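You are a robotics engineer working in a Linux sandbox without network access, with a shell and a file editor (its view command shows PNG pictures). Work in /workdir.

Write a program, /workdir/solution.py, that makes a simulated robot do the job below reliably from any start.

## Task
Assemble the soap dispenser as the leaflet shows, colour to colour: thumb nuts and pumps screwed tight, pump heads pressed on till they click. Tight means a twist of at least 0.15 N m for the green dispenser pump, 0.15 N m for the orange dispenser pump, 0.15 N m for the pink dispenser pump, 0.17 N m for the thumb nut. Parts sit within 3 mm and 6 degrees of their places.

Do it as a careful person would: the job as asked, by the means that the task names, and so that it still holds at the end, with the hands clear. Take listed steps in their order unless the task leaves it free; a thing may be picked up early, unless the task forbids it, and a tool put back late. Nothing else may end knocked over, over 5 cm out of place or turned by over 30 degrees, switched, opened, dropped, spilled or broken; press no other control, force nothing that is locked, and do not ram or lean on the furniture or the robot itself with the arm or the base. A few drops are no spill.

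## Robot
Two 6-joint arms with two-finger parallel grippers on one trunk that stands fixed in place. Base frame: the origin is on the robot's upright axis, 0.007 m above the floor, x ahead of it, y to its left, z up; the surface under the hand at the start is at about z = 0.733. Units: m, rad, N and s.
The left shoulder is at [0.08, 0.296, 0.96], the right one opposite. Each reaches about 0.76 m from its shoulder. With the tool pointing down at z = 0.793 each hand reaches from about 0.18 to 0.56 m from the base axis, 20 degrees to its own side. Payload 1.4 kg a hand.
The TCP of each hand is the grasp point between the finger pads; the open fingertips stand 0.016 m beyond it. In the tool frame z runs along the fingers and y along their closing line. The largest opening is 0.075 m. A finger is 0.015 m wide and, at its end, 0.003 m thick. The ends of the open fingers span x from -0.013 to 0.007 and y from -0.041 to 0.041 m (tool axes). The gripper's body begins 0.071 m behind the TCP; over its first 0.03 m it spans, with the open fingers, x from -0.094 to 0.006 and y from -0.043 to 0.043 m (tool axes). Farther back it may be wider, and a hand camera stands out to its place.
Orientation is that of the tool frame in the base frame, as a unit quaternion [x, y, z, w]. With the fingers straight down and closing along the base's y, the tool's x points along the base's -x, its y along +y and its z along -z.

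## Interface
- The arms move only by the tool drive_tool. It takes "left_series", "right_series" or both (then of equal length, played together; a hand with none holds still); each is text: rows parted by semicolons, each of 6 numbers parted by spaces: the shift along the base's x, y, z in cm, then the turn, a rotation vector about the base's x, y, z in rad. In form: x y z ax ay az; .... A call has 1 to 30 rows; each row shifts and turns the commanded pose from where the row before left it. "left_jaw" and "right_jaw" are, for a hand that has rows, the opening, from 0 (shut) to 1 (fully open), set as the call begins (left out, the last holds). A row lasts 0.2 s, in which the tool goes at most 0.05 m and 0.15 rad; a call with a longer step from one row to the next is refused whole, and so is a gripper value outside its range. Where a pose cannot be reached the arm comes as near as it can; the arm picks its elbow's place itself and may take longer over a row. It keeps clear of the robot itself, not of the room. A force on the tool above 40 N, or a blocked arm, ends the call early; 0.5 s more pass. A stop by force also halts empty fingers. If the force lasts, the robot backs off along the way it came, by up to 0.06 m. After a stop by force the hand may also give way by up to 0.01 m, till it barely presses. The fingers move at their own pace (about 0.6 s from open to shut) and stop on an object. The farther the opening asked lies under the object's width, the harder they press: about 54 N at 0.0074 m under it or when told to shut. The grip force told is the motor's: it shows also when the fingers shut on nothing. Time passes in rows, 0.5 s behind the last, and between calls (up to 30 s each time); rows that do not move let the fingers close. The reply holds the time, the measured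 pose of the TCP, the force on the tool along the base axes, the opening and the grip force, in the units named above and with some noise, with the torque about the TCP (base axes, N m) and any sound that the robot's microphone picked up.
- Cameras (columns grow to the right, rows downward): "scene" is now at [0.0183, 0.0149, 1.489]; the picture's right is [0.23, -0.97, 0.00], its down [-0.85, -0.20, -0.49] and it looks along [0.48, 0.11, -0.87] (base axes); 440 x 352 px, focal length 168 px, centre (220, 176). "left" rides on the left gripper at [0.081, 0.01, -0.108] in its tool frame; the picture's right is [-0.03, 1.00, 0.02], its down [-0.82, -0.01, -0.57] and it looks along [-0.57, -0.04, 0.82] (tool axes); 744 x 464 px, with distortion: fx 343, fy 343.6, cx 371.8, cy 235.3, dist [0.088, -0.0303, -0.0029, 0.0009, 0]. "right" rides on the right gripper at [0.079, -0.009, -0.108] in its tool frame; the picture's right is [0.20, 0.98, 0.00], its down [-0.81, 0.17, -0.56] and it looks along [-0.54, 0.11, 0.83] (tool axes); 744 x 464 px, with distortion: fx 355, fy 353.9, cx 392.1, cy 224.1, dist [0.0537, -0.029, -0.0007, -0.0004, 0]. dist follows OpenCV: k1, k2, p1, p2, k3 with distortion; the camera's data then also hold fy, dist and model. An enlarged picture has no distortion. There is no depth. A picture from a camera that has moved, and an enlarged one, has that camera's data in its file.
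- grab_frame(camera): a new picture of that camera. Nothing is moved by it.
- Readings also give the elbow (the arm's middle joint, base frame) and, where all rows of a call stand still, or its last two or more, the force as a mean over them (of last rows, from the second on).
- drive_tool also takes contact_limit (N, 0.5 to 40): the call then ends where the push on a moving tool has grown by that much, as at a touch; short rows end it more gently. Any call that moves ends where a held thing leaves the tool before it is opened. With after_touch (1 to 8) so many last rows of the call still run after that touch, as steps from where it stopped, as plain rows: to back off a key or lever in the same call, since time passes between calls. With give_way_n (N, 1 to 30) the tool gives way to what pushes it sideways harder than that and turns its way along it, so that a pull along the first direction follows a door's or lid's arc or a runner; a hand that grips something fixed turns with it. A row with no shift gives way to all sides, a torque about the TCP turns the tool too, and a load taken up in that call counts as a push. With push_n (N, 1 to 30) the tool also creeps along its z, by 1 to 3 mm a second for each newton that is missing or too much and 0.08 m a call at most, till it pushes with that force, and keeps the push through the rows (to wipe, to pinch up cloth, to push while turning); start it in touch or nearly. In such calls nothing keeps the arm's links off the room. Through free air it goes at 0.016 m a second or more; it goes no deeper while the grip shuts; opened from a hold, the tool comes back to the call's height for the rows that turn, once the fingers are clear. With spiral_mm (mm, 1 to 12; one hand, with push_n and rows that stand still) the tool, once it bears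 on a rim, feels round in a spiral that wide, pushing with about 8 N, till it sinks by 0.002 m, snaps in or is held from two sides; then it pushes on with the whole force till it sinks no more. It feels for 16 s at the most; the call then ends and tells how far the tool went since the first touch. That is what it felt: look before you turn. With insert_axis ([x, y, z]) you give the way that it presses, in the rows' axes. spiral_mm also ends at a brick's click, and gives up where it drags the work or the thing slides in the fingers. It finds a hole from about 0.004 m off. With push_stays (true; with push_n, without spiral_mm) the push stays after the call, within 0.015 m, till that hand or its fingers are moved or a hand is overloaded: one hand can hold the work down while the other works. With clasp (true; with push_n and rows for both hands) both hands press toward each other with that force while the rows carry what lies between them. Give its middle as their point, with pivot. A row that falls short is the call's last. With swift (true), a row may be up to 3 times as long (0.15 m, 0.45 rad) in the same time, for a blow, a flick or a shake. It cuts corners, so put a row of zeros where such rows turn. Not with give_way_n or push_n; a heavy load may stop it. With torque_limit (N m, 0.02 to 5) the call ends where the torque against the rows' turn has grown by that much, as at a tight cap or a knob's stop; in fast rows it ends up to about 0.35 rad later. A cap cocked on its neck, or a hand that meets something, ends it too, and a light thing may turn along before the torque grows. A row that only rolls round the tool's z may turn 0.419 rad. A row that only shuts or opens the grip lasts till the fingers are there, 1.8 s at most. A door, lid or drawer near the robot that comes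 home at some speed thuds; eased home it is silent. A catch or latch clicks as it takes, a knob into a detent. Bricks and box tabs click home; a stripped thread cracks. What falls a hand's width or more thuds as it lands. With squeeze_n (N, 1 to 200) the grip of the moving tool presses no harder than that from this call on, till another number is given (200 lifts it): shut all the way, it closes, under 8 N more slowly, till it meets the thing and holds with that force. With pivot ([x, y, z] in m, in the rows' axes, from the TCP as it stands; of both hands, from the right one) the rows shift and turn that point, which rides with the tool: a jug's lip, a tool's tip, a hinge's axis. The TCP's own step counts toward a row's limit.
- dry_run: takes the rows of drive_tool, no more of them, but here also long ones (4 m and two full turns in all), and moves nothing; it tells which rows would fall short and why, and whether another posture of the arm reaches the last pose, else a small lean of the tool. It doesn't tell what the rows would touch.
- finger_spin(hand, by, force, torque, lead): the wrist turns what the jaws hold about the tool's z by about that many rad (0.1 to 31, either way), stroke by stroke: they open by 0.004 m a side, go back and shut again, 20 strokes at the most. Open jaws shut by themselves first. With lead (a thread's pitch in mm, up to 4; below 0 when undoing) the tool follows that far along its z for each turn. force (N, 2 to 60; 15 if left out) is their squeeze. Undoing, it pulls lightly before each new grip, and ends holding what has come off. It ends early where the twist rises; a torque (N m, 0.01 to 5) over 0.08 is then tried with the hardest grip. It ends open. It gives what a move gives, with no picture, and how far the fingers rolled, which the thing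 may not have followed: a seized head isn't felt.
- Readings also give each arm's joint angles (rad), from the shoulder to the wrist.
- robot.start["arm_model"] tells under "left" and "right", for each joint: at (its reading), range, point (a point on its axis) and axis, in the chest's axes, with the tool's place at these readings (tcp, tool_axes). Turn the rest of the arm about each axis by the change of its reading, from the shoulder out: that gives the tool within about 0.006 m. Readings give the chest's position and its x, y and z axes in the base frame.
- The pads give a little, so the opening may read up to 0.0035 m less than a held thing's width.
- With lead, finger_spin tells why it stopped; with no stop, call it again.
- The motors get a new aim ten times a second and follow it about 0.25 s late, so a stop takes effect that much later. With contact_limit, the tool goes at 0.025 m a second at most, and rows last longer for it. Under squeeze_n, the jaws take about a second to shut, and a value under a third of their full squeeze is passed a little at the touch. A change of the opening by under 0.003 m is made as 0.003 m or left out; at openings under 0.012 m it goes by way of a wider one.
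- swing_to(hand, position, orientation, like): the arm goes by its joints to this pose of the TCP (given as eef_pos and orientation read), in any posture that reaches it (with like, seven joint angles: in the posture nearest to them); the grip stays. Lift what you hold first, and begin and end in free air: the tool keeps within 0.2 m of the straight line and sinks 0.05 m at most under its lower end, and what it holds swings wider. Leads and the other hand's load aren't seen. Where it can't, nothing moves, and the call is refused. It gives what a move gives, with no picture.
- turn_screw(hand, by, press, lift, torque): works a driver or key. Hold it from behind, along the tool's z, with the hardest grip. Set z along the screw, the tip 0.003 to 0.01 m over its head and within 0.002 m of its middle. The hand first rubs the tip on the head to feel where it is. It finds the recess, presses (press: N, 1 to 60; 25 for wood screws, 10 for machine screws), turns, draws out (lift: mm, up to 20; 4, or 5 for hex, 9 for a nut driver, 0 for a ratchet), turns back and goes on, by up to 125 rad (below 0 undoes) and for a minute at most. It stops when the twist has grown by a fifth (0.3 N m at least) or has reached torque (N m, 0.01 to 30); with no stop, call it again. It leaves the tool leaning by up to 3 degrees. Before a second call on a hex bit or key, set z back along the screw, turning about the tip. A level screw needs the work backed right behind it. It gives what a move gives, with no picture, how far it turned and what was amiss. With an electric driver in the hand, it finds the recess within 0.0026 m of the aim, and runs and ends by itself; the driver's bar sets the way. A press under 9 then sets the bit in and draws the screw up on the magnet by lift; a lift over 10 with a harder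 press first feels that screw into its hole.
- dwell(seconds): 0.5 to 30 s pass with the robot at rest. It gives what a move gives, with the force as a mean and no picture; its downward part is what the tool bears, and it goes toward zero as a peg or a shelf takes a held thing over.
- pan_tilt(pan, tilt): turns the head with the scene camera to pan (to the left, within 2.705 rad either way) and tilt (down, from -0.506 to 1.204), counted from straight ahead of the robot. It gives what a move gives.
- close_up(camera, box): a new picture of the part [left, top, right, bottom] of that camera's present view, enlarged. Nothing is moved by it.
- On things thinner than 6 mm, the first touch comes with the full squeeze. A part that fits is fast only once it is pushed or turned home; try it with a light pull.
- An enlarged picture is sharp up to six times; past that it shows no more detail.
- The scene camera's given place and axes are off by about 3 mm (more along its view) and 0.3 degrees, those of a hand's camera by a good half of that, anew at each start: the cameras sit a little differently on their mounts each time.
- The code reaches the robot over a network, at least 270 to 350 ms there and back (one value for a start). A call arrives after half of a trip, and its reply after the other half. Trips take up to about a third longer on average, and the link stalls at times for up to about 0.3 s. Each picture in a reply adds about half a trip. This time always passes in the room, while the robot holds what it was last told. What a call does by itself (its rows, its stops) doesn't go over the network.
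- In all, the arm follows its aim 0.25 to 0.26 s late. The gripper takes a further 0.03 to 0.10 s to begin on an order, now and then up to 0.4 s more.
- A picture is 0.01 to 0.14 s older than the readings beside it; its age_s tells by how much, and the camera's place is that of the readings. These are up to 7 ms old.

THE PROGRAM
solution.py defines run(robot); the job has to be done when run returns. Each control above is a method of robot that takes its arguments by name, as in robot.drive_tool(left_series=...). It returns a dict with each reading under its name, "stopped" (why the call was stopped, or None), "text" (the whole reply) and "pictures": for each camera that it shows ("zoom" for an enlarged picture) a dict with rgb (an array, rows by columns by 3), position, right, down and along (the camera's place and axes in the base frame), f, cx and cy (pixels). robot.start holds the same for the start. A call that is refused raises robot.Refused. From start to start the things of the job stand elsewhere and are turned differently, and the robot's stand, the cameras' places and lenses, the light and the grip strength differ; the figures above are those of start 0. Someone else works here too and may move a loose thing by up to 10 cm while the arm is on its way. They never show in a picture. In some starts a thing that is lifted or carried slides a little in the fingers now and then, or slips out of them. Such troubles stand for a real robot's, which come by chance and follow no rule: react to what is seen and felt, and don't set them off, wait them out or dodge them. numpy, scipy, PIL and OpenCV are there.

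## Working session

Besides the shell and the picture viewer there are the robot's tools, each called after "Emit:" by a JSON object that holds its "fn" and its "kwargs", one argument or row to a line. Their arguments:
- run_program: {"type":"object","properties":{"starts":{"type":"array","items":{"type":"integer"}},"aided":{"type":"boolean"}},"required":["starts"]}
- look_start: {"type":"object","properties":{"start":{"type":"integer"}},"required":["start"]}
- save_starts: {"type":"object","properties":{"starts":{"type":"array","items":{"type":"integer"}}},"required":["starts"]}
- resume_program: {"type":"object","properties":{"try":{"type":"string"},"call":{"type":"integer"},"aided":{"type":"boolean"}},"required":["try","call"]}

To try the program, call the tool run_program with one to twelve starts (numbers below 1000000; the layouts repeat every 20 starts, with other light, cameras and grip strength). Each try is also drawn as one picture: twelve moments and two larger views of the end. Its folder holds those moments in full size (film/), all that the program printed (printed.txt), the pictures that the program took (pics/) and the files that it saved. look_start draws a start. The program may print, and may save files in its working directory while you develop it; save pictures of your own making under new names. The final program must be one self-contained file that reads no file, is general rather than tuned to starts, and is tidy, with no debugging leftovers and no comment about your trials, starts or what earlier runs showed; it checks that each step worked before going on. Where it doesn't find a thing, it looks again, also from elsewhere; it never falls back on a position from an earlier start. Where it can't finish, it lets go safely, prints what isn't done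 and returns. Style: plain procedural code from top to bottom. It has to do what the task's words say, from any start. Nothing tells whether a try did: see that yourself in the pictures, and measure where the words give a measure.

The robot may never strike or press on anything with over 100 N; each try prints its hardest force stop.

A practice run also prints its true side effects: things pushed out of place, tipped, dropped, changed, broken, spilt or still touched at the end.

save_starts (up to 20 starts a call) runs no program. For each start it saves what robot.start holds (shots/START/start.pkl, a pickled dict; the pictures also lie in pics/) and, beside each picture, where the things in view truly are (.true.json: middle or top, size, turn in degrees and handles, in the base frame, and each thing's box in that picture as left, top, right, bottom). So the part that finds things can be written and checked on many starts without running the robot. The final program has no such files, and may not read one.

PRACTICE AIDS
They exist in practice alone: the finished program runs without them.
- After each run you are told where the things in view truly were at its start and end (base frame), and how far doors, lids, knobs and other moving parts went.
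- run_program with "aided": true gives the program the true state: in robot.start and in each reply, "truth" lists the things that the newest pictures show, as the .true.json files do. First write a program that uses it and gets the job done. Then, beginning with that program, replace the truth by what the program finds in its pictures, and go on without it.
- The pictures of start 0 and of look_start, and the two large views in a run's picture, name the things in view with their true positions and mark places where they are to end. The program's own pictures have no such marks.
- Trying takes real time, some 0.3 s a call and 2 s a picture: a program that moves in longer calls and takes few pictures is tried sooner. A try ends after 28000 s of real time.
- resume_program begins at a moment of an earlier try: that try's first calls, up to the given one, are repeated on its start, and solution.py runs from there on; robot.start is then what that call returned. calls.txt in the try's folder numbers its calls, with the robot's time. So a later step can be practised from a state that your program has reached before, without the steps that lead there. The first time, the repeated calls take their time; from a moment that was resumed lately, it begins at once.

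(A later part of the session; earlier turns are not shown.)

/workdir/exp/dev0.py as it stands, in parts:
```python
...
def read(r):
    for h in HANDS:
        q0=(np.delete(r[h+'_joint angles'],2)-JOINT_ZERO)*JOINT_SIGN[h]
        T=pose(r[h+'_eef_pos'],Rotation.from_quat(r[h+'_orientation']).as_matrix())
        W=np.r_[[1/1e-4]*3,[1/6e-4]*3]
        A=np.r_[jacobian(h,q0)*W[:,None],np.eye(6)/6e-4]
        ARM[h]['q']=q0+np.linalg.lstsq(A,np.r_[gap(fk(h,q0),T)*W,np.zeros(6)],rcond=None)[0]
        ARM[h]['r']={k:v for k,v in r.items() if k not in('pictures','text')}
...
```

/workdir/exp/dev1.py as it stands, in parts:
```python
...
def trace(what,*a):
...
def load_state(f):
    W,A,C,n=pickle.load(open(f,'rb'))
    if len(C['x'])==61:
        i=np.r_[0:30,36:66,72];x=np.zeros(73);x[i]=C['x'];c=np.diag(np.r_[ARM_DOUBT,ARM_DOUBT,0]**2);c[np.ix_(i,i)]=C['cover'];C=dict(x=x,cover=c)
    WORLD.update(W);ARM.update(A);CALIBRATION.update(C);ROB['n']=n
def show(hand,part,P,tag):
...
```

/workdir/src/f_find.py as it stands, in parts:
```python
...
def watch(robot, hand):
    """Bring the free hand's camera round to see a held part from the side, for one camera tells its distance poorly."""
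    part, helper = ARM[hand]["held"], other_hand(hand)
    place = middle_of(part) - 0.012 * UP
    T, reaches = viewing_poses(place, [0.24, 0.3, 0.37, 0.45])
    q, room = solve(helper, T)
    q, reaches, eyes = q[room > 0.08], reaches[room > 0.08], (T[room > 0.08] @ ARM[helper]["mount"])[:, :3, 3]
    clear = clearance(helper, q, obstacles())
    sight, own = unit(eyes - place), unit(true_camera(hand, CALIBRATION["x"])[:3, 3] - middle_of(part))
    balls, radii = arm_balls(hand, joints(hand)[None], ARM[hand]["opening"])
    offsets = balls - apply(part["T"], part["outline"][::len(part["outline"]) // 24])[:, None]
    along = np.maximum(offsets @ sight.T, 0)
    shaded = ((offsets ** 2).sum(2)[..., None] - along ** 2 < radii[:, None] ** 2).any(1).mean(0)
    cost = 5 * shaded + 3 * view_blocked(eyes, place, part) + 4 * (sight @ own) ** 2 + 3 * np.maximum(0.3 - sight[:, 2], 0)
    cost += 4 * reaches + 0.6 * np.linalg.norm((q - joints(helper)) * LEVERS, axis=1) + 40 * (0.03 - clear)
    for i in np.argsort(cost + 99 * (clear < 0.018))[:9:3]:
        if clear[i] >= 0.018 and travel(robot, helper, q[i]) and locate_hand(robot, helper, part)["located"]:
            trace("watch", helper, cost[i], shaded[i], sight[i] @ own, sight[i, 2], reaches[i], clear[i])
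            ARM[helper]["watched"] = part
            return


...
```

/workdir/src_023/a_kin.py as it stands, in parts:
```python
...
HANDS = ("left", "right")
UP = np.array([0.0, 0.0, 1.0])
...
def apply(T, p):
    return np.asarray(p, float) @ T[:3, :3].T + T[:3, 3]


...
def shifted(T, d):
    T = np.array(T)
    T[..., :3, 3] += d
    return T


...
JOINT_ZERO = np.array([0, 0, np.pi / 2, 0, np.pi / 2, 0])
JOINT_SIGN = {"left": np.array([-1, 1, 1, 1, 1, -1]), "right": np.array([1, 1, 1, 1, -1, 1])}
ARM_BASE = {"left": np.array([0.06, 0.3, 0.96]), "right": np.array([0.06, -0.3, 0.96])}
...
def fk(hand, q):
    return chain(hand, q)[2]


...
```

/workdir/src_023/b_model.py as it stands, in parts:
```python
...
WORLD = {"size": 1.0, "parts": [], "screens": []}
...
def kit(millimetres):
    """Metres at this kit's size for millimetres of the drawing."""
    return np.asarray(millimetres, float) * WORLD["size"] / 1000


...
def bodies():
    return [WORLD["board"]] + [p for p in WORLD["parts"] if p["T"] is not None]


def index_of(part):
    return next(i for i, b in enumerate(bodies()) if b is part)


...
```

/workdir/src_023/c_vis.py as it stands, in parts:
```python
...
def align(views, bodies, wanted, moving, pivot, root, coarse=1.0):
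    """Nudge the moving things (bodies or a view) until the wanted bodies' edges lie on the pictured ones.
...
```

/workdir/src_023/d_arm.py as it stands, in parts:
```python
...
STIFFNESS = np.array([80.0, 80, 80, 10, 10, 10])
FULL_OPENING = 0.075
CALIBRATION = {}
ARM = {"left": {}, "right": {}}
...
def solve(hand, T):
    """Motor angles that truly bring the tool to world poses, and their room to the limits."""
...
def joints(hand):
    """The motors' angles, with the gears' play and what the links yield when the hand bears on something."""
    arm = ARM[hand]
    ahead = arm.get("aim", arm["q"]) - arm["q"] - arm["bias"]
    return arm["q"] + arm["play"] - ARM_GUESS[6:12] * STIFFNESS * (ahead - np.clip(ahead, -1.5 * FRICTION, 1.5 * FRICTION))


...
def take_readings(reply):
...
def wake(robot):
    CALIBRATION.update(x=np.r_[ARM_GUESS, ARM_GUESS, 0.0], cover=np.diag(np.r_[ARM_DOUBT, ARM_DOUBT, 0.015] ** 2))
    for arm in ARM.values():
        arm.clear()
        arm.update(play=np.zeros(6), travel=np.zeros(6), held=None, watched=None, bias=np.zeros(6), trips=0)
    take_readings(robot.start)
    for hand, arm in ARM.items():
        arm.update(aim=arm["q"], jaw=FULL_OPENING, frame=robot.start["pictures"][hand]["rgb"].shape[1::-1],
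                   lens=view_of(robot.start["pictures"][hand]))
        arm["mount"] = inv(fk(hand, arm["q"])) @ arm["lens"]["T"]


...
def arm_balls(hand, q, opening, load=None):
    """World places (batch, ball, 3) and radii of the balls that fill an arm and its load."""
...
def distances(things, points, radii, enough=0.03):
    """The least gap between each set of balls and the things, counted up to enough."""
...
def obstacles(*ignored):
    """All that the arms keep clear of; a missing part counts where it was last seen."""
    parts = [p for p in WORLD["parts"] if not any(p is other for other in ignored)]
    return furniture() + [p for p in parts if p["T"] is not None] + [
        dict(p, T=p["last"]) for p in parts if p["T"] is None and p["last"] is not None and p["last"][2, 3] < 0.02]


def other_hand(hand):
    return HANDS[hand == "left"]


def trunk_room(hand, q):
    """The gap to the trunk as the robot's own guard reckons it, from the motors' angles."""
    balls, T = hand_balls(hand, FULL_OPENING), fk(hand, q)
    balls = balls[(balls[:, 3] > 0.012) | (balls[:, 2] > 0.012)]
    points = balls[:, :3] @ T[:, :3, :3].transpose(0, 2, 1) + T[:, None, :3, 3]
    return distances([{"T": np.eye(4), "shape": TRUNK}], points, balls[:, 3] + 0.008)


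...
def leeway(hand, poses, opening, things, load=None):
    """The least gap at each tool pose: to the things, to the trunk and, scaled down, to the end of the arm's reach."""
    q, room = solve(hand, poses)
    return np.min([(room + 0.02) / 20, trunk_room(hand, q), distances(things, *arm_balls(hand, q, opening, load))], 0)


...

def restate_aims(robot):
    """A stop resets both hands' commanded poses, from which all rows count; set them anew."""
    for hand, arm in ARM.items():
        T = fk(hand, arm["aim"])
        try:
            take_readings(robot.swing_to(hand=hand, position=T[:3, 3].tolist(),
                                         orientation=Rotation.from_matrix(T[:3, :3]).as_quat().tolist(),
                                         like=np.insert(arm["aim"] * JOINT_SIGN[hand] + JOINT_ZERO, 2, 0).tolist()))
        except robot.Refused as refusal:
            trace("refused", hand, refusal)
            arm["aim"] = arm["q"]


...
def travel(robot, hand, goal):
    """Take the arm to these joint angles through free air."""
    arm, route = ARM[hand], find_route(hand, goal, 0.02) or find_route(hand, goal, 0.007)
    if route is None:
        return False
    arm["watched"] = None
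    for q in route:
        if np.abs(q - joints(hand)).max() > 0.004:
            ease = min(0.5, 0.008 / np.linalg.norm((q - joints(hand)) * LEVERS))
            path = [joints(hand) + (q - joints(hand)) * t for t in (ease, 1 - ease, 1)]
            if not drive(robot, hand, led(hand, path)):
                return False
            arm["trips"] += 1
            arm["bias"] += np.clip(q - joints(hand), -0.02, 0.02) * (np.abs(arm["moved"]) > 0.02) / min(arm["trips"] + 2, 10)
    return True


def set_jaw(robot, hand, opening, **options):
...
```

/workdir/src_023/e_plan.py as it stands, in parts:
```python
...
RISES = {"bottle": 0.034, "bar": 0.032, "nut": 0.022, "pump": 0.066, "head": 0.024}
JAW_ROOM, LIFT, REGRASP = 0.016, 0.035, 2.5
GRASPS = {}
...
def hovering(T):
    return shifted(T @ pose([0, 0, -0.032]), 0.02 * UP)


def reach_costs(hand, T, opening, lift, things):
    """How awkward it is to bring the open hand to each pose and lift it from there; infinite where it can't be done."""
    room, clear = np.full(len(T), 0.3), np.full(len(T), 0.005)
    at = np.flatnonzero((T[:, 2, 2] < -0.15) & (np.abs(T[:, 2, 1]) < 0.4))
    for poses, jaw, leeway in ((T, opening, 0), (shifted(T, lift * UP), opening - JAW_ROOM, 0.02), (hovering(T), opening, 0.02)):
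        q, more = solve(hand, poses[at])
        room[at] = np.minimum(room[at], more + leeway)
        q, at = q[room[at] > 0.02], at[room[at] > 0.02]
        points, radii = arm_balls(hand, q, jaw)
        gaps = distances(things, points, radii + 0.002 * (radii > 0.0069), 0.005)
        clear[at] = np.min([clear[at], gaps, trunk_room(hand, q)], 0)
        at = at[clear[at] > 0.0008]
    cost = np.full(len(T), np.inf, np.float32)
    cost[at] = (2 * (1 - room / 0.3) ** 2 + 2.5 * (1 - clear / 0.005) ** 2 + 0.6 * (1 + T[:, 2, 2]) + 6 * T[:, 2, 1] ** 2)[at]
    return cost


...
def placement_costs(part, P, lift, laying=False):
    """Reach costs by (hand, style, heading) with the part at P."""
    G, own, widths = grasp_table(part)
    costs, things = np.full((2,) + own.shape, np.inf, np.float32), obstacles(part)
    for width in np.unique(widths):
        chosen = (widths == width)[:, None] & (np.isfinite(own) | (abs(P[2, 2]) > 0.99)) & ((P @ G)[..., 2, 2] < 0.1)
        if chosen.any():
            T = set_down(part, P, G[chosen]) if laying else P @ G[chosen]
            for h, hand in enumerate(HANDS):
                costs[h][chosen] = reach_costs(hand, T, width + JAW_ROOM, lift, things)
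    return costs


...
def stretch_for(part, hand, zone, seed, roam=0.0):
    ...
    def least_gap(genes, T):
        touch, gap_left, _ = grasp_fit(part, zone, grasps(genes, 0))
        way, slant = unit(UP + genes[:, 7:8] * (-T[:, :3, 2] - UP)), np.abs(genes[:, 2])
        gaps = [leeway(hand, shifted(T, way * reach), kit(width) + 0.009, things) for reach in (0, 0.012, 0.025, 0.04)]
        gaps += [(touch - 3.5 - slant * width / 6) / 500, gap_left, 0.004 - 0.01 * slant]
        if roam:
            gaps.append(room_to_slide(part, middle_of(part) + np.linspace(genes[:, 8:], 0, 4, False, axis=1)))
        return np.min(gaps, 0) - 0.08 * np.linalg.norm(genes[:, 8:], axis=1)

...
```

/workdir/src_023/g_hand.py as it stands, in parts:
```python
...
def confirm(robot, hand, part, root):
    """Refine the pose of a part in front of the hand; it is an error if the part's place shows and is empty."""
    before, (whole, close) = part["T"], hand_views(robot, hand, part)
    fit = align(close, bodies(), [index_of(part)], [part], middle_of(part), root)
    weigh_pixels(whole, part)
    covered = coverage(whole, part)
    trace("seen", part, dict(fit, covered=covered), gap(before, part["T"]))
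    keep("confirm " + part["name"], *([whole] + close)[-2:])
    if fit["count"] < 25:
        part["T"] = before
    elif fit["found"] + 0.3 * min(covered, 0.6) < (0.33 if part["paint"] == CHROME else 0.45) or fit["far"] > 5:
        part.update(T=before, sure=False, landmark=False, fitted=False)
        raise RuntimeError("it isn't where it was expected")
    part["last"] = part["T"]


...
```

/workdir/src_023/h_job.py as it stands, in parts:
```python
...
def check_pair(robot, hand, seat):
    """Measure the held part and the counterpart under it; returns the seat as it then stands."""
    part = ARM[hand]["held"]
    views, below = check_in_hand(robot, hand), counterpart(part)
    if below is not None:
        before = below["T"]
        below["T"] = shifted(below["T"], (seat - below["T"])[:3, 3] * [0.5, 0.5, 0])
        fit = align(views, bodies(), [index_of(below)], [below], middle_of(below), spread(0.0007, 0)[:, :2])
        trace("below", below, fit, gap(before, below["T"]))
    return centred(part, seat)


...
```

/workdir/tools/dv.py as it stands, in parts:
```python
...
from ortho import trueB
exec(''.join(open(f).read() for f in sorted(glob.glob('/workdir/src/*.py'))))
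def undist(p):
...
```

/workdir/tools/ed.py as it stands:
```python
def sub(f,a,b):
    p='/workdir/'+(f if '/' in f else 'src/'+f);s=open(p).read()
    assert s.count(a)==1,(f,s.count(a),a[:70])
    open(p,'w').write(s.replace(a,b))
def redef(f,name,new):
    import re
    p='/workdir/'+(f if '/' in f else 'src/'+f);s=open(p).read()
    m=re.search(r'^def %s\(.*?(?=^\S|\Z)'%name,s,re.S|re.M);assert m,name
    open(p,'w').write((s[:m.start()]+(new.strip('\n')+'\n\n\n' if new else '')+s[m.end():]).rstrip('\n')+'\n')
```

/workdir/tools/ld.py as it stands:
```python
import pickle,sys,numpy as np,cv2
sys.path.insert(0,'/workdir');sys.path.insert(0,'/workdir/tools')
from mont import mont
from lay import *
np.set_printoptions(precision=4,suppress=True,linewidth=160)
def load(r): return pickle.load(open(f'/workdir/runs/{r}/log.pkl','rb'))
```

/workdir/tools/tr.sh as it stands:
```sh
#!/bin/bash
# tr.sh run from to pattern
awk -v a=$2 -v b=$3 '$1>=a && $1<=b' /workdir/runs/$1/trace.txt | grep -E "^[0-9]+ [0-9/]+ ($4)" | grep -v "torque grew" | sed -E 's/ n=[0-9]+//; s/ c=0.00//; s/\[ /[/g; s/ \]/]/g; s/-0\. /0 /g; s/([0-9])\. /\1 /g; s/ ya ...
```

View /tmp/a.png

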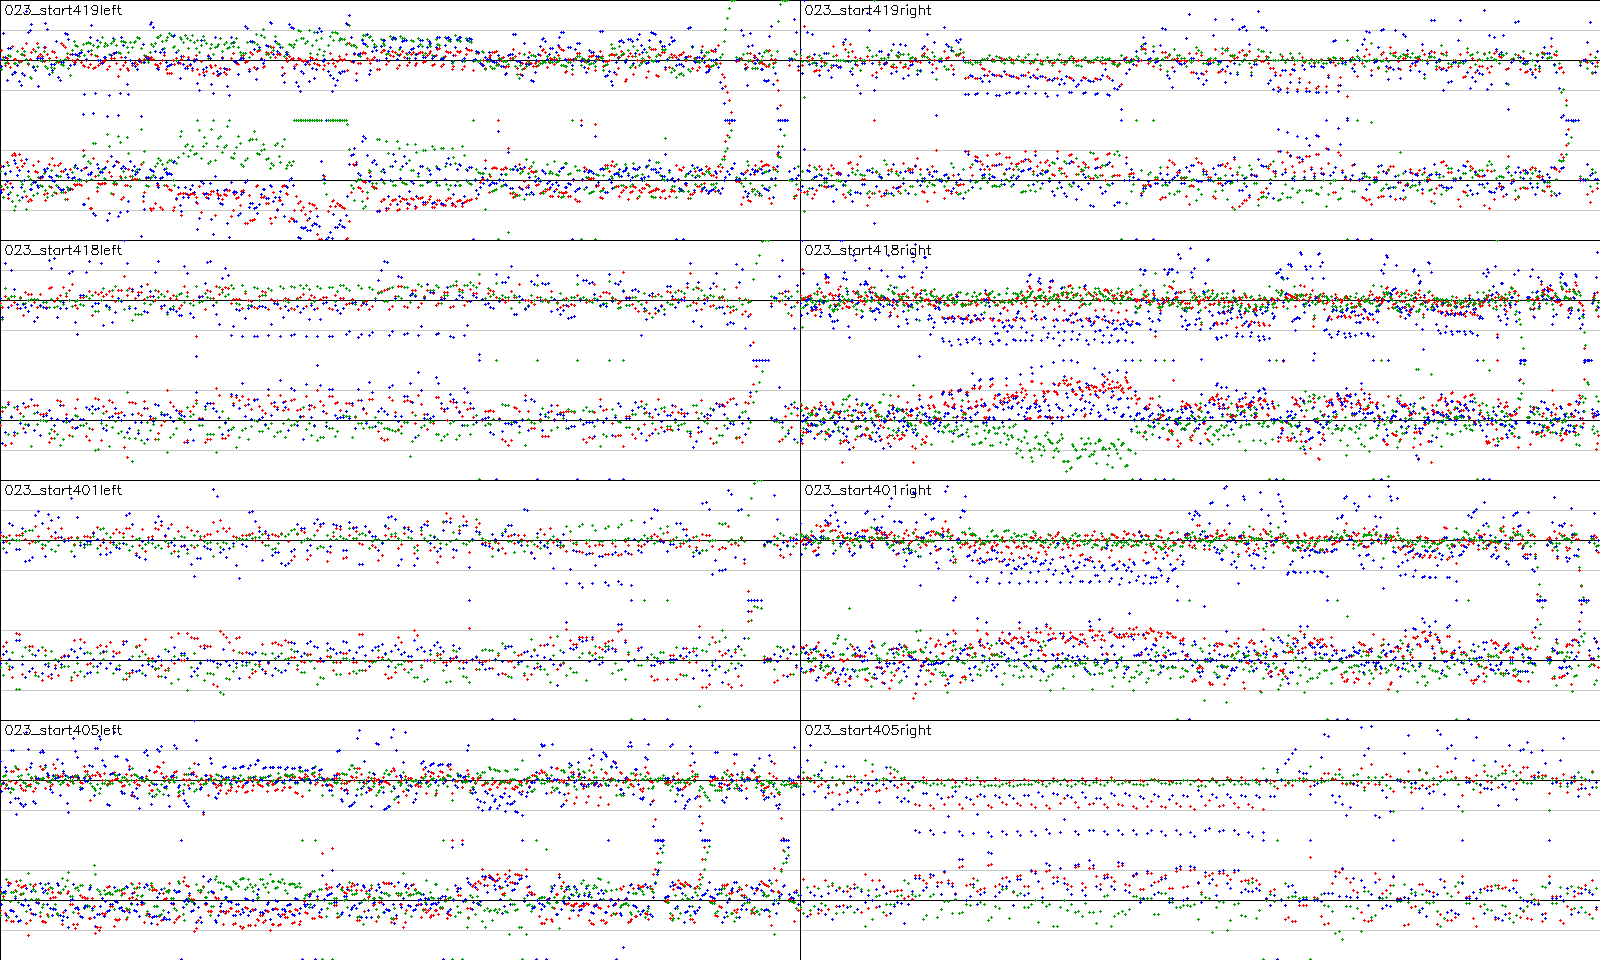

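```bash
cd /workdir/tools && grep -h "refused" ../runs/02[23]*/trace.txt | cut -c1-260; grep -h "meet the other" ../runs/0{19,2[0-3]}*/trace.txt | wc -l; grep -h "out of reach" ../runs/02[23]*/trace.txt | grep -v "this posture" | cut -c1-200;  ./tr.sh 023_start419 120 135 '.' 120 | grep -v "held\|seen"; sed -n '127,131p' ../runs/023_start419/calls.txt | cut -c1-250
```

```text
813 1454/2472 refused left it found no way there; nothing moved
1054 1878/4765 refused right it found no way there; nothing moved
128 278/582 refused left it found no way there; nothing moved
7
275 531/684 SAID right hand out of reach, approached as far as the arm can: row 18 (row 18: the arm would meet the other arm; short by 0.018 m and 0.017 rad)
812 1454/2472 SAID right hand out of reach, approached as far as the arm can: row 2 (row 2: the arm would meet the other arm; short by 0.004 m and 0.0 rad)
1052 1877/4760 SAID left hand out of reach, approached as far as the arm can: row 2 (row 2: the arm would meet the other arm; short by 0.008 m and 0.035 rad)
1055 1880/4770 SAID left hand out of reach, approached as far as the arm can: row 2 (row 2: the arm would meet the other arm; short by 0.003 m and 0.035 rad)
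1072 1902/4849 SAID left hand out of reach, approached as far as the arm can: row 4 (row 4: the arm would meet the other arm; short by 0.005 m and 0.0 rad)
1084 1876/4465 SAID right hand out of reach, approached as far as the arm can: row 20 (row 20: the arm would meet the other arm; short by 0.005 m and 0.017 rad)
127 278/581 SAID right hand out of reach, approached as far as the arm can: row 14 (row 14: the arm would meet the other arm; short by 0.007 m and 0.017 rad)
120 grip 17.7 19.13
122 locate left found=0.60 far=0.8 [0.5 0.1 -0.1][0 -0.2 -0.]
127 SAID right hand out of reach, approached as far as the arm can: row 14 (row 14: the arm would meet the other arm; sh
128 refused left it found no way there; nothing moved
131 locate right found=0.78 far=0.4 [-0.5 0 -0.1][-0.1 0 0.]
131 watch right 3.02 0.04 0.54 0.45 0.3 0.03
132 locate left found=0.72 far=0.7 [-0.7 0.5 -0.1][0 0 -0.]
134 over 0.26 29.12
127 278.5 s drive_tool
128 279.9 s swing_to
129 281.6 s drive_tool
130 281.9 s close_up
131 282.6 s close_up
```

```bash
cd /workdir/tools && cat > meet.py <<'EOF'
from dv import *
import os
def balls(h,q):
    p,r=arm_balls(h,q[None],.04);ua=np.linspace(apply(WORLD['base'],ARM_BASE[h]),p[0,-1],6)
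    return np.r_[p[0],ua],np.r_[r,[.05]*6]
for f in sorted(glob.glob('/workdir/runs/02[23]_*/trace.txt')):
    ev=[(float(l.split()[1].split('/')[0]),l.split()[3],l.split('short by')[1].split()[0]) for l in open(f) if 'meet the other' in l]
    d=os.path.dirname(f);load_state(d+'/state_cal.pkl');L=pickle.load(open(d+'/log.pkl','rb'));last={};low=[]
    for h,aim,q,w,c in L:
        last[h]=q
        if len(last)==2:
            (a,ra),(b,rb)=[balls(k,last[k]) for k in HANDS]
            D=np.linalg.norm(a[:,None]-b,axis=2)-ra[:,None]-rb;i=np.unravel_index(D.argmin(),D.shape)
            e=[e for e in ev if abs(e[0]-c)<.51 and e[1]==h]
            if e: print(d[-3:],e[0],'gap %.0f'%(D.min()*1e3),i[0],i[1],'coarse %.0f'%(D[:-6,:-6][::-3,::-3].min()*1e3))
            low.append((round(D.min()*1e3),int(i[0]),int(i[1])))
    print('   ',d[-3:],sorted(set(low))[:2])
EOF
python3 meet.py
```

```text
    303 [(7, 89, 28), (9, 89, 28)]
    304 [(22, 89, 28), (25, 89, 28)]
    306 [(48, 60, 8), (49, 60, 8)]
    308 [(10, 88, 28), (11, 88, 28)]
309 (531.0, 'right', '0.018') gap 25 94 89 coarse 51
    309 [(12, 100, 89), (13, 100, 89)]
310 (1454.0, 'right', '0.004') gap 10 56 89 coarse 24
    310 [(5, 60, 89), (6, 60, 89)]
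    315 [(23, 89, 28), (23, 93, 28)]
    317 [(22, 0, 28), (23, 8, 28)]
    401 [(25, 60, 89), (26, 89, 28)]
    402 [(7, 60, 89), (20, 60, 89)]
    405 [(17, 88, 60), (19, 88, 60)]
    406 [(7, 89, 28), (9, 89, 28)]
409 (1877.0, 'left', '0.008') gap 8 89 28 coarse 55
409 (1880.0, 'left', '0.003') gap 9 89 28 coarse 55
409 (1902.0, 'left', '0.005') gap 1 89 28 coarse 51
    409 [(1, 89, 28), (5, 89, 28)]
    414 [(0, 60, 89), (1, 60, 89)]
418 (1876.0, 'right', '0.005') gap 35 94 89 coarse 46
    418 [(21, 60, 91), (23, 60, 91)]
419 (278.0, 'right', '0.007') gap 29 95 89 coarse 41
    419 [(9, 95, 89), (10, 95, 89)]
```

```bash
cd /workdir/tools && python3 - <<'EOF'
from ed import *
redef('d_arm.py','clearance','''
def clearance(hand, q, things, sinking=0.0):
    """Free room round the arm and its load at each set of joint angles, also to the other arm, which may yet sink so far."""
    arm, other = ARM[hand], other_hand(hand)
    points, radii = arm_balls(hand, q, max(arm["opening"], arm["jaw"]), arm["held"])
    theirs, their_radii = arm_balls(other, joints(other)[None], ARM[other]["opening"] + JAW_ROOM)
    a, b = ((r > 0.0125) | (np.arange(len(r)) % 16 == 0) for r in (radii, their_radii))
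    apart = points[:, a, None] - theirs[0, b]
    apart[..., 2] -= np.clip(apart[..., 2], -sinking, 0)
    between = np.linalg.norm(apart, axis=-1) - radii[a, None] - their_radii[b]
    return np.min([distances(things, points, radii), between.min((1, 2)) - 0.018, trunk_room(hand, q)], 0)
''')
redef('d_arm.py','restate_aims','''
def restate_aim(robot, hand):
    """A stop resets the commanded pose, from which all rows count; set it anew."""
    arm = ARM[hand]
    T = fk(hand, arm["aim"])
    try:
        take_readings(robot.swing_to(hand=hand, position=T[:3, 3].tolist(),
                                     orientation=Rotation.from_matrix(T[:3, :3]).as_quat().tolist(),
                                     like=np.insert(arm["aim"] * JOINT_SIGN[hand] + JOINT_ZERO, 2, 0).tolist()))
        arm["adrift"] = False
    except robot.Refused:
        trace("refused", hand)
        arm.update(aim=arm["q"], adrift=True)
''')
sub('d_arm.py','''            restate_aims(robot)
''','''            for reset in HANDS if reply["stopped"] else [hand]:
                restate_aim(robot, reset)
''')
sub('d_arm.py','''/ min(arm["trips"] + 2, 10)
    return True''','''/ min(arm["trips"] + 2, 10)
    if arm["adrift"]:
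        restate_aim(robot, hand)
    return True''')
sub('d_arm.py','bias=np.zeros(6), trips=0)','bias=np.zeros(6), trips=0, adrift=False)')
sub('d_arm.py','FULL_OPENING = 0.075\n','FULL_OPENING, JAW_ROOM = 0.075, 0.016\n')
sub('e_plan.py','JAW_ROOM, LIFT, REGRASP = 0.016, 0.035, 2.5','LIFT, REGRASP = 0.035, 2.5')
sub('e_plan.py','''    for poses, jaw, leeway in ((T, opening, 0), (shifted(T, lift * UP), opening - JAW_ROOM, 0.02), (hovering(T), opening, 0.02)):
        q, more = solve(hand, poses[at])
        room[at] = np.minimum(room[at], more + leeway)''','''    for poses, jaw, slack in ((T, width + JAW_ROOM, 0), (T, width, 0), (shifted(T, lift * UP), width, 0.02),
                              (hovering(T), width + JAW_ROOM, 0.02)):
        q, more = solve(hand, poses[at])
        room[at] = np.minimum(room[at], more + slack)''')
sub('e_plan.py','''def reach_costs(hand, T, opening, lift, things):
    """How awkward it is to bring the open hand to each pose and lift it from there; infinite where it can't be done."""''','''def reach_costs(hand, T, width, lift, things):
    """How awkward it is to bring the hand to each pose, close it and lift it; infinite where it can't be done."""''')
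sub('e_plan.py','reach_costs(hand, T, width + JAW_ROOM, lift, things)','reach_costs(hand, T, width, lift, things)')
sub('e_plan.py','''        gaps += [(touch - 3.5 - slant * width / 6) / 500, gap_left, 0.004 - 0.01 * slant]
''','''        gaps += [leeway(hand, T, kit(width), obstacles(part)) + 0.001, gap_left]
        gaps += [(touch - 3.5 - slant * width / 6) / 500, 0.004 - 0.01 * slant]
''')
sub('f_find.py','clear = clearance(helper, q, obstacles())','clear = clearance(helper, q, obstacles(), RISES[part["kind"]])')
sub('g_hand.py','fit["found"] + 0.3 * min(covered, 0.6) <','fit["found"] + 0.3 * min(covered, 1) <')
EOF
grep -n "reach_costs\|restate_aims" *.py ../src/*.py ../exp/dev1.py | cut -c1-100; cat dry.py stress.py
```

```text
dry.py:36:dv.__dict__.update(grip=grip,trace=tr,fit_part=fit_part,fetch_early=fetch_early,plan_strok
../src/e_plan.py:67:def reach_costs(hand, T, width, lift, things):
../src/e_plan.py:116:                costs[h][chosen] = reach_costs(hand, T, width, lift, things)
import dv,sys,os
from dv import *
S={}
class R:
    Refused=KeyError
    def drive_tool(s,**k):
        h='left' if 'left_series' in k else 'right';A=ARM[h]
        q=np.clip(A['q'],A['aim']-FRICTION,A['aim']+FRICTION);A['moved']=q-A['q'];A['q']=q;S['n']+=1
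        if h+'_jaw' in k: A['opening']=k[h+'_jaw']*.075 or S['w']
        carry(h);stop=None
        if 'torque_limit' in k:
            S['t']+=1
            if sys._getframe(3).f_locals['turned']>(34 if S['p']['kind']=='nut' else 13): stop='torque';A['q']=q=q-A['moved']
        c=distances(obstacles(A['held'],S['p']),*arm_balls(h,q[None],A['opening']))[0]
        if c<-.001 and not(A['jaw']==0 and A['held'] is None) and not(S['p'] and S['p']['fitted'] and h+'_jaw' in k) and sys._getframe(3).f_code.co_name not in('lower_into','<lambda>','engage','press_home','put_on_seat','turn_by_strokes'): print('  HIT %.1f'%(c*1e3),S['p'] and S['p']['name'],[sys._getframe(i).f_code.co_name for i in (2,3,4)])
        if sys._getframe(3).f_code.co_name=='press_home': A['held']['clicked']=True
        return dict(text='snap',stopped=stop)
og=dv.grip;opk=dv.peck
def grip(r,h,p,w,f=200): S['w']=w;og(r,h,p,w,f)
def tr(w,*a):
    if w=='plan': S['plan']='%.1f %.1f'%(a[1],a[3])
    if w=='do' and (not a[2] or sum(map(float,S['plan'].split()))>4): print(' ',a[0],a[1],'lean %.0f'%a[4],S['plan'],'' if a[2] else 'via '+a[5])
    if w in('sweeps','TROUBLE'): print(' ',w,*a)
    if w=='stretch': print('  stretch',a[0],a[1],fm(a[2]),fm(a[3]))
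    if w=='watch': S.setdefault('watch',[]).append('%s%.1f'%(S['p']['kind'][0],a[1]))
    if w=='early' and a[2]>a[1]+1.5: print('  early',a[0],'%.1f %.1f'%a[1:])
ofp=dv.fit_part;ofe=dv.fetch_early;ops=dv.plan_strokes
def fit_part(r,p,w): S['p']=p;ofp(r,p,w)
def fetch_early(r,p,w): S['p']=p;ofe(r,p,w)
def plan_strokes(*a):
    r=ops(*a)
    if not r or r[3]<1.2: print('    strokes',a[0]['name'],r and (r[0],round(np.degrees(r[3])),round(np.degrees(np.arctan2(-r[1][2,0],-r[1][2,2])))))
    return r
def recognise(v,p,*a): p['sure']=True;return True
N=lambda *a,**k:None
dv.__dict__.update(grip=grip,trace=tr,fit_part=fit_part,fetch_early=fetch_early,plan_strokes=plan_strokes,show=N,overview=N,keep=N,save_state=N,weigh_pixels=N,survey=N,restate_aims=N,coverage=lambda *a:1,recognise=recognise,judge=lambda v,p,T,*a:(1,1,T),
  align=lambda *a,**k:dict(found=.8,score=.4,far=0,count=99),hand_views=lambda r,h,p:(dict(T=true_camera(h,CALIBRATION['x'])),[{}]),peck=lambda r,h,T:(opk(r,h,T),slide(r,h,shifted(T,-.004*UP))),locate_hand=lambda r,h,p=None:dict(T=true_camera(h,CALIBRATION['x']),located=True),twist_home=lambda *a:True,Spy=lambda r:r,tie_truth=N,get_bearings=N)
tk,wk=dv.take_readings,dv.wake
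def setup(n):
    dv.take_readings,dv.wake=tk,wk;fake_world(n);dv.take_readings=dv.wake=N;S.update(n=0,t=0,p=None)
    f=[f for f in sorted(glob.glob('/workdir/runs/*/state_seen.pkl')) if int(f.split('start')[1].split('/')[0])%20==n]
    P=WORLD['parts']
    if f:
        W=pickle.load(open(f[-1],'rb'))[0];P=[dict(p,T=pose(p['T'][:3,3]*WORLD['size']/W['size'],p['T'][:3,:3])) for p in W['parts'] if p['T'] is not None]
    WORLD['parts']=[]
    for p in P:
        if all(np.linalg.norm((p['T']-o['T'])[:3,3])>.01 for o in WORLD['parts']): WORLD['parts'].append(dict(new_part(p['kind'],p['paint']),T=p['T'],sure=True))
    for h in HANDS: ARM[h]['rest']=rest_posture(h)
for n in map(int,sys.argv[1:]):
    setup(n);t=time.time();print('==',n,len(WORLD['parts']));dv.run(R());print('  watch',*S.pop('watch',[]),'calls',S['n'],'%.0fs'%(time.time()-t),flush=True)
import sys;A=sys.argv[1:];sys.argv=sys.argv[:1]
from dry import *
rng=np.random.default_rng(int(A[0]));LOGS=[]
dv.trace=lambda w,*a: LOGS.append('%.1f'%a[2]) if w=='stretch' else None
for it in range(int(A[1])):
    n=it%20;setup(n);kind=STEPS[rng.integers(5)] if len(A)<3 else A[2]
    for p in WORLD['parts']:
        if STEPS.index(p['kind'])<STEPS.index(kind): p.update(T=seats_of(p)[0],fitted=True)
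    P=parts_of(kind)
    if not P: continue
    p=P[rng.integers(len(P))];T0=p['T'];R=resting_poses(p)
    for k in range(200):
        a=rng.uniform(0,7);xy=T0[:3,3]*[1,1,0]+rng.uniform(.03,.1)*np.array([np.cos(a),np.sin(a),0])
        Q=R[0 if rng.random()<.5 or kind=='bar' else rng.integers(len(R))];Q=spin(rng.uniform(0,7) if kind!='bar' else rng.normal()*.4)@Q
        on=abs(xy[0])<kit(289) and kit(-204)<xy[1]<kit(94)
        p['T']=shifted(Q,xy+UP*(0 if on else kit(DESK_Z)))
        if kind=='bar' and k%2: p['T']=shifted(p['T'],kit([0,0,11.7]))
        if xy[1]>-.22 and distances(obstacles(p),apply(p['T'],p['outline'])[None],0.)[0]>-.0008: break
    t=time.time();LOGS.clear()
    try: m=choose_move(p,0,True);r='seat' if m[4] else 'via'
    except RuntimeError as e: r='FAIL'
    print(r,n,kind,mine(p),LOGS,'%.0fs'%(time.time()-t),flush=True)
    if r=='FAIL': pickle.dump((n,WORLD,WORLD['parts'].index(p) if 0 else [q is p for q in WORLD['parts']].index(True)),open('/tmp/fail_%s_%d.pkl'%(A[0],it),'wb'))
```

```bash
cd /workdir/tools && sed -i 's/restate_aims=N/restate_aim=N/' dry.py && sed -i "s/WORLD.update(W);ARM.update(A);/WORLD.update(W);ARM.update(A);[a.setdefault('adrift',False) for a in A.values()];/" ../exp/dev1.py; (python3 dry.py 0 1 2 3 4 5 6 7 8 9 > /tmp/d1.txt 2>&1 & python3 dry.py 10 11 12 13 14 15 16 17 18 19 > /tmp/d2.txt 2>&1; wait); cat /tmp/d1.txt /tmp/d2.txt | grep -v "head \['slide', 'let_go'\|head \['let_go\|head \['set_jaw\|assembled" | cut -c1-130 | grep -v "lean\|early" 
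```

```text
Still running in the background as job /tmp/bash_jobs.1000/9288c8526866 (pid 10897).
```

```bash
cd /workdir && cat src/a_kin.py; python3 -c "import pyflakes" ; grep -n "trace(\|show(\|keep(\|save_state\|Spy" src/*.py | wc -l
```

```text
import functools
import itertools

import cv2
import numpy as np
from scipy.spatial import ConvexHull
from scipy.spatial.transform import Rotation

HANDS = ("left", "right")
UP = np.array([0.0, 0.0, 1.0])


def require(condition, trouble):
    if not condition:
        raise RuntimeError(trouble)


# ---------------------------------------------------------------- geometry

def unit(v):
    v = np.asarray(v, float)
    return v / (np.linalg.norm(v, axis=-1, keepdims=True) + 1e-12)


def rot(v):
    return cv2.Rodrigues(np.asarray(v, float))[0]


def rotvec(R):
    return Rotation.from_matrix(R).as_rotvec()


def pose(p=(0, 0, 0), R=None):
    T = np.eye(4)
    T[:3, 3] = p
    if R is not None:
        T[:3, :3] = R
    return T


def inv(T):
    return pose(-T[:3, :3].T @ T[:3, 3], T[:3, :3].T)


def apply(T, p):
    return np.asarray(p, float) @ T[:3, :3].T + T[:3, 3]


def spin(angle):
    return pose(R=rot(UP * angle))


def shifted(T, d):
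    T = np.array(T)
    T[..., :3, 3] += d
    return T


def nudged(T, d):
    """T shifted by d[:3] and turned about its own origin by d[3:], both in the outer axes."""
    return pose(T[:3, 3] + d[:3], rot(d[3:6]) @ T[:3, :3])


def gap(A, B):
    """The nudge that takes pose A to pose B."""
    return np.r_[B[:3, 3] - A[:3, 3], rotvec(B[:3, :3] @ A[:3, :3].T)]


def wrap(a):
    return (a + np.pi) % (2 * np.pi) - np.pi


def tool_axes(heading, lean):
    """Fingers closing level, leaning from straight down toward the heading."""
    return rot(UP * heading) @ rot([0, np.pi - lean, 0])


# ---------------------------------------------------------------- kinematics

JOINT_AXIS = (2, 1, 1, 1, 2, 0)
LINKS = np.array([[0.02, 0, 0], [0, 0, 0.264], [0.245, 0, 0.06], [0.074, 0, 0], [0, 0, 0], [0.1663, 0, -0.044]])
FLANGE = np.array([[0.0, 0, 1], [0, 1, 0], [-1, 0, 0]])
JOINT_LOW = np.array([-2.5, -1.536, -1.536, -1.536, -1.536, -2.059])
JOINT_HIGH = np.array([2.5, 2.059, 1.483, 1.536, 1.536, 2.059])
JOINT_ZERO = np.array([0, 0, np.pi / 2, 0, np.pi / 2, 0])
JOINT_SIGN = {"left": np.array([-1, 1, 1, 1, 1, -1]), "right": np.array([1, 1, 1, 1, -1, 1])}
ARM_BASE = {"left": np.array([0.06, 0.3, 0.96]), "right": np.array([0.06, -0.3, 0.96])}


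def chain(hand, q):
    """Joint places, joint axes and tool pose for joint angles of any batch shape."""
    q = np.asarray(q, float)
    batch = q.shape[:-1]
    R = np.broadcast_to(np.eye(3), batch + (3, 3))
    p = np.broadcast_to(ARM_BASE[hand], batch + (3,))
    places, axes = [], []
    for j, k in enumerate(JOINT_AXIS):
        places.append(p)
        axes.append(R[..., k])
        a, b = (k + 1) % 3, (k + 2) % 3
        M = np.zeros(batch + (3, 3))
        M[..., k, k] = 1
        M[..., a, a] = M[..., b, b] = np.cos(q[..., j])
        M[..., b, a] = np.sin(q[..., j])
        M[..., a, b] = -M[..., b, a]
        R = R @ M
        p = p + R @ LINKS[j]
    T = np.zeros(batch + (4, 4))
    T[..., :3, :3], T[..., :3, 3], T[..., 3, 3] = R @ FLANGE, p, 1
    return np.stack(places, -2), np.stack(axes, -2), T


def fk(hand, q):
    return chain(hand, q)[2]


def jacobian(hand, q):
    places, axes, T = chain(hand, q)
    return np.r_[np.cross(axes, T[:3, 3] - places).T, axes.T]


def ik(hand, T):
    """Joint angles for tool poses, and how far (rad) they stay from limits and from a stretched arm."""
    R = T[..., :3, :3] @ FLANGE.T
    w = T[..., :3, 3] - R @ LINKS[5] - ARM_BASE[hand]
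    q1 = np.arctan2(w[..., 1], w[..., 0])
    c, s = np.cos(q1)[..., None], np.sin(q1)[..., None]
    ahead, side = c * R[..., 0, :] + s * R[..., 1, :], c * R[..., 1, :] - s * R[..., 0, :]
    q5 = np.arcsin(np.clip(side[..., 0], -1, 1))
    q6 = np.arctan2(-side[..., 2], side[..., 1])
    pitch = np.arctan2(-R[..., 2, 0], ahead[..., 0])
    r = np.hypot(w[..., 0], w[..., 1]) - LINKS[0, 0] - LINKS[3, 0] * np.cos(pitch)
    h = w[..., 2] + LINKS[3, 0] * np.sin(pitch)
    upper, fore = LINKS[1, 2], np.linalg.norm(LINKS[2])
    cos_bend = (r * r + h * h - upper ** 2 - fore ** 2) / (2 * upper * fore)
    bend = np.arccos(np.clip(cos_bend, -1, 1))
    q2 = np.arctan2(r, h) - np.arctan2(fore * np.sin(bend), upper + fore * np.cos(bend))
    q3 = bend - np.arctan2(LINKS[2, 0], LINKS[2, 2])
    q = np.stack([q1, q2, q3, wrap(pitch - q2 - q3), q5, q6], -1)
    room = np.minimum(q - JOINT_LOW, JOINT_HIGH - q).min(-1)
    return q, np.minimum(room, np.where(cos_bend < 1, bend, 1 - cos_bend) - 0.25)
35Traceback (most recent call last):
  File "<string>", line 1, in <module>
    import pyflakes
ModuleNotFoundError: No module named 'pyflakes'
```

```bash
cd /workdir && cat > tools/final.py <<'EOF'
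# final.py [out]: the sources without development calls
import ast,glob,sys,builtins,re
src=''.join(open(f).read() for f in sorted(glob.glob('/workdir/src/*.py')))
DEV={'trace','show','keep','save_state','tie_truth'}
def isdev(n):
    if isinstance(n,ast.Expr) and isinstance(n.value,ast.Call) and getattr(n.value.func,'id',0) in DEV: return True
    return isinstance(n,ast.If) and not n.orelse and all(map(isdev,n.body))
drop=set()
for n in ast.walk(ast.parse(src)):
    if isdev(n): drop|=set(range(n.lineno,n.end_lineno+1))
out=''.join(l for i,l in enumerate(src.splitlines(True),1) if i not in drop and not l.rstrip().endswith('# dev'))
out=out.replace('fit = align(views, bodies(), [index_of(below)]','align(views, bodies(), [index_of(below)]')
tree=ast.parse(out)
top={t.id for n in tree.body if isinstance(n,ast.Assign) for t in ast.walk(n) if isinstance(t,ast.Name) and isinstance(t.ctx,ast.Store)}|{n.name for n in tree.body if isinstance(n,ast.FunctionDef)}|{(a.asname or a.name) for n in tree.body if isinstance(n,(ast.Import,ast.ImportFrom)) for a in n.names}
used={n.id for n in ast.walk(tree) if isinstance(n,ast.Name) and isinstance(n.ctx,ast.Load)}
print('unused globals',top-used-{'run'})
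for f in tree.body:
    if isinstance(f,ast.FunctionDef):
        N=[n for n in ast.walk(f) if isinstance(n,ast.Name)]
        st={n.id for n in N if not isinstance(n.ctx,ast.Load)}|{a.arg for a in ast.walk(f) if isinstance(a,ast.arg)}|{n.name for n in ast.walk(f) if isinstance(n,(ast.FunctionDef,ast.ExceptHandler)) and n is not f and n.name}
        ld={n.id for n in N if isinstance(n.ctx,ast.Load)}
        if st-ld-{'_'}: print(f.name,'unused',st-ld-{'_'})
        if ld-st-top-set(dir(builtins)): print(f.name,'UNDEFINED',ld-st-top-set(dir(builtins)))
        if (st&top)-{'x','y','z','h'}: print(f.name,'shadows',st&top)
print(len(out.splitlines()),'lines; longest',max(map(len,out.splitlines())))
open((sys.argv[1:] or ['/tmp/final.py'])[0],'w').write(out)
EOF
python3 tools/final.py
```

```text
unused globals set()
cast shadows {'h', 'bodies'}
expected_edges shadows {'bodies'}
placed shadows {'bodies'}
align shadows {'bodies'}
check_pair unused {'before'}
turn_by_strokes shadows {'sweep'}
2421 lines; longest 135
```

```bash
cat /tmp/d1.txt /tmp/d2.txt | grep -v "head \['slide', 'let_go'\|head \['let_go\|head \['set_jaw\|assembled" | cut -c1-130 | grep -v "lean\|early"
```

```text
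== 0 12
  watch b2.3 b1.8 b2.5 b1.7 n2.3 n2.3 p2.0 p1.7 p4.4 h2.1 h4.0 h4.1 calls 515 76s
== 1 12
  watch b2.6 b2.1 b2.5 b1.7 n6.3 n6.1 p5.3 p1.9 p5.4 h5.0 h3.9 h3.7 calls 589 105s
== 2 12
  watch b2.2 b1.7 b2.3 b1.8 n5.1 n6.3 p1.8 p2.6 p1.7 h3.8 h3.8 h3.9 calls 554 121s
== 3 12
  watch b2.5 b2.3 b2.9 b2.0 n5.7 n4.8 p2.6 p2.8 p4.1 h7.3 h5.1 h2.6 calls 633 74s
== 4 12
  watch b4.2 b1.8 b2.3 b1.7 n7.2 n4.2 p3.6 p5.1 p4.4 h4.8 h3.7 h5.2 calls 638 93s
== 5 12
  stretch left (22, 0, 0.5, 18.5) 3.4 [-3.4 -0.7 0. ]
  watch b2.7 b2.6 b2.7 b1.7 n2.7 n1.7 p4.9 p2.1 p4.9 h4.8 h1.9 h4.7 calls 569 191s
== 6 12
  watch b2.4 b2.9 b2.3 b1.8 n1.7 n6.1 p4.9 p1.6 p1.7 h1.9 h4.8 h4.5 calls 576 56s
== 7 12
  watch b2.4 b2.3 b2.9 b1.7 n6.6 n6.1 p5.4 p3.4 p3.3 h4.1 h4.7 h2.0 calls 617 72s
== 8 12
  watch b1.9 b2.0 b3.3 b1.6 n5.8 n6.1 p2.4 p2.2 p4.9 h4.1 h2.1 h2.8 calls 598 98s
== 9 12
  sweeps -0.5919505365787574 [ 0.8 -12.6 11.5] [ -3.7 -39.7 -37.8] left 0.002 -0.2 left 0.075 0.4 right 0.002 -3.5 right 0.075 -1.
  stretch left (23.8, 0, 0.5, 13) 2.7 [-6.2 2.7 0. ]
  watch b3.4 b2.0 b2.8 b1.6 n2.0 n6.4 p2.1 p3.6 p3.8 h5.1 h4.2 h4.2 calls 637 133s
== 10 11
  stretch right (23.8, 0, 0.5, 13) 4. [-0. -0. -0.]
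  stretch right (30, 0, 0.5, 14.5) 1.2 [-7.7 14.3 0. ]
Trouble with the green pump: there is no way for the right hand
  TROUBLE green pump there is no way for the right hand
  watch b3.1 b2.4 b2.0 b1.7 n6.4 n2.6 p2.4 p2.9 p7.3 h4.3 h2.3 calls 575 179s
== 11 12
  watch b1.8 b2.0 b2.3 b1.7 n2.2 n3.8 p4.3 p2.9 p3.5 h3.9 h6.1 h4.0 calls 611 82s
== 12 12
  watch b2.8 b2.0 b2.3 b1.8 n4.2 n5.2 p3.2 p5.8 p3.5 h3.6 h6.4 h1.9 calls 534 64s
== 13 12
  watch b2.3 b1.8 b2.3 b1.7 n6.1 n6.0 p4.5 p1.6 p1.9 h2.0 h3.8 h3.9 calls 570 70s
== 14 12
  watch b2.0 b2.1 b2.5 b1.8 n2.9 n2.8 p2.1 p4.9 p2.0 h3.7 h2.1 h1.9 calls 638 127s
== 15 12
  stretch left (23.8, 0, 0.5, 13) 3.8 [-1.4 0.3 0. ]
  watch b3.6 b2.0 b1.8 b1.8 n1.7 n3.4 p3.8 p5.9 p3.2 h1.8 h4.8 h4.4 calls 647 132s
== 16 12
  watch b2.1 b2.0 b2.2 b1.8 n5.6 n1.7 p3.2 p3.9 p2.5 h5.2 h6.4 h3.9 calls 626 70s
== 17 12
  stretch left (22, 0, 0.5, 18.5) 3. [-5.7 1.2 -0. ]
  watch b1.9 b2.0 b2.3 b1.7 n5.9 n6.2 p2.0 p2.2 p2.9 h1.8 h5.2 h4.9 calls 640 193s
== 18 12
  stretch left (22, 0, 0.5, 18.5) 4. [0. 0. 0.]
  watch b1.9 b2.2 b3.0 b1.8 n2.0 n6.2 p4.3 p3.2 p2.2 h2.6 h3.6 h3.7 calls 639 346s
```

```bash
cd /workdir/tools; for r in 401 405 406 414 419; do grep " watch " ../runs/023_start$r/trace.txt | awk '{printf "%.1f ", $5}'; echo; done; sed -n '/== 10/,/== 11/p' /tmp/d2.txt | grep -v "HIT.*head" | cut -c1-140; ./tr.sh 022_start310 0 12 'recognised .* pump' 150; tail -3 /tmp/d2.txt
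```

```text
2.6 3.7 2.4 1.5 5.4 6.7 5.5 5.6 5.9 4.7 4.3 3.8 
2.2 2.3 1.6 1.8 3.9 4.2 3.6 1.8 3.7 3.2 5.0 2.3 6.0 
2.4 2.4 1.8 1.6 3.5 3.3 4.7 2.9 2.5 2.1 4.2 4.3 
2.2 3.1 2.5 1.8 3.8 3.4 5.0 1.8 1.7 3.8 4.5 4.3 
4.2 3.0 1.9 1.7 1.7 2.2 4.9 2.0 2.0 3.6 3.4 2.7 
== 10 11
  early green head 0.7 3.7
  early green head 0.7 3.7
  green head right lean 30 0.7 3.0 via [-202.9 -83.1 10.1] yaw 120 tilt 0.0
  stretch right (23.8, 0, 0.5, 13) 4. [-0. -0. -0.]
  nut right lean 25 9.0 4.2 via [ -25.9 -133.2 9. ] yaw 90 tilt 0.0
  stretch right (30, 0, 0.5, 14.5) 1.2 [-7.7 14.3 0. ]
  green pump right lean 113 9.0 3.6 via [-157.9 -155.1 14.4] yaw -150 tilt 90.0
Trouble with the green pump: there is no way for the right hand
  TROUBLE green pump there is no way for the right hand
  pink head left lean 0 0.4 3.3 via [-17.7 -98.7 10.1] yaw 90 tilt 0.0
The dispenser is assembled.
  watch b3.1 b2.4 b2.0 b1.7 n6.4 n2.6 p2.4 p2.9 p7.3 h4.3 h2.3 calls 575 179s
== 11 12
10 recognised green pump (9) 1.68 0.84 [209 24.2 46.3] y-0 t0.0 | 0.77 0.54 [193.8 13.1 65.2] y127 t90.0 TRUE [207.2 24.3 47.5] y-111 t0
10 recognised orange pump (5) 1.74 0.91 [209.2 -51.7 46.3] y-0 t0.0 | 0.11 0.25 [-260.2 -144.6 14.2] y146 t90.0 TRUE [208.3 -51.3 47.5] y-8 t0
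10 recognised pink pump (6) 1.55 0.76 [209.2 -127.7 46.3] y-0 t0.0 | 0.45 0.35 [193.9 -125.1 65.2] y67 t90.0 TRUE [208 -127.1 47.5] y-166 t0
  pink bottle left lean 120 0.9 3.7 via [ 28.2 -137.2 21.9] yaw 105 tilt 90.0
The dispenser is assembled.
  watch b5.0 b2.0 b2.3 b1.9 n6.5 n1.8 p2.5 p3.0 p4.4 h3.4 h2.1 h2.4 calls 512 63s
```

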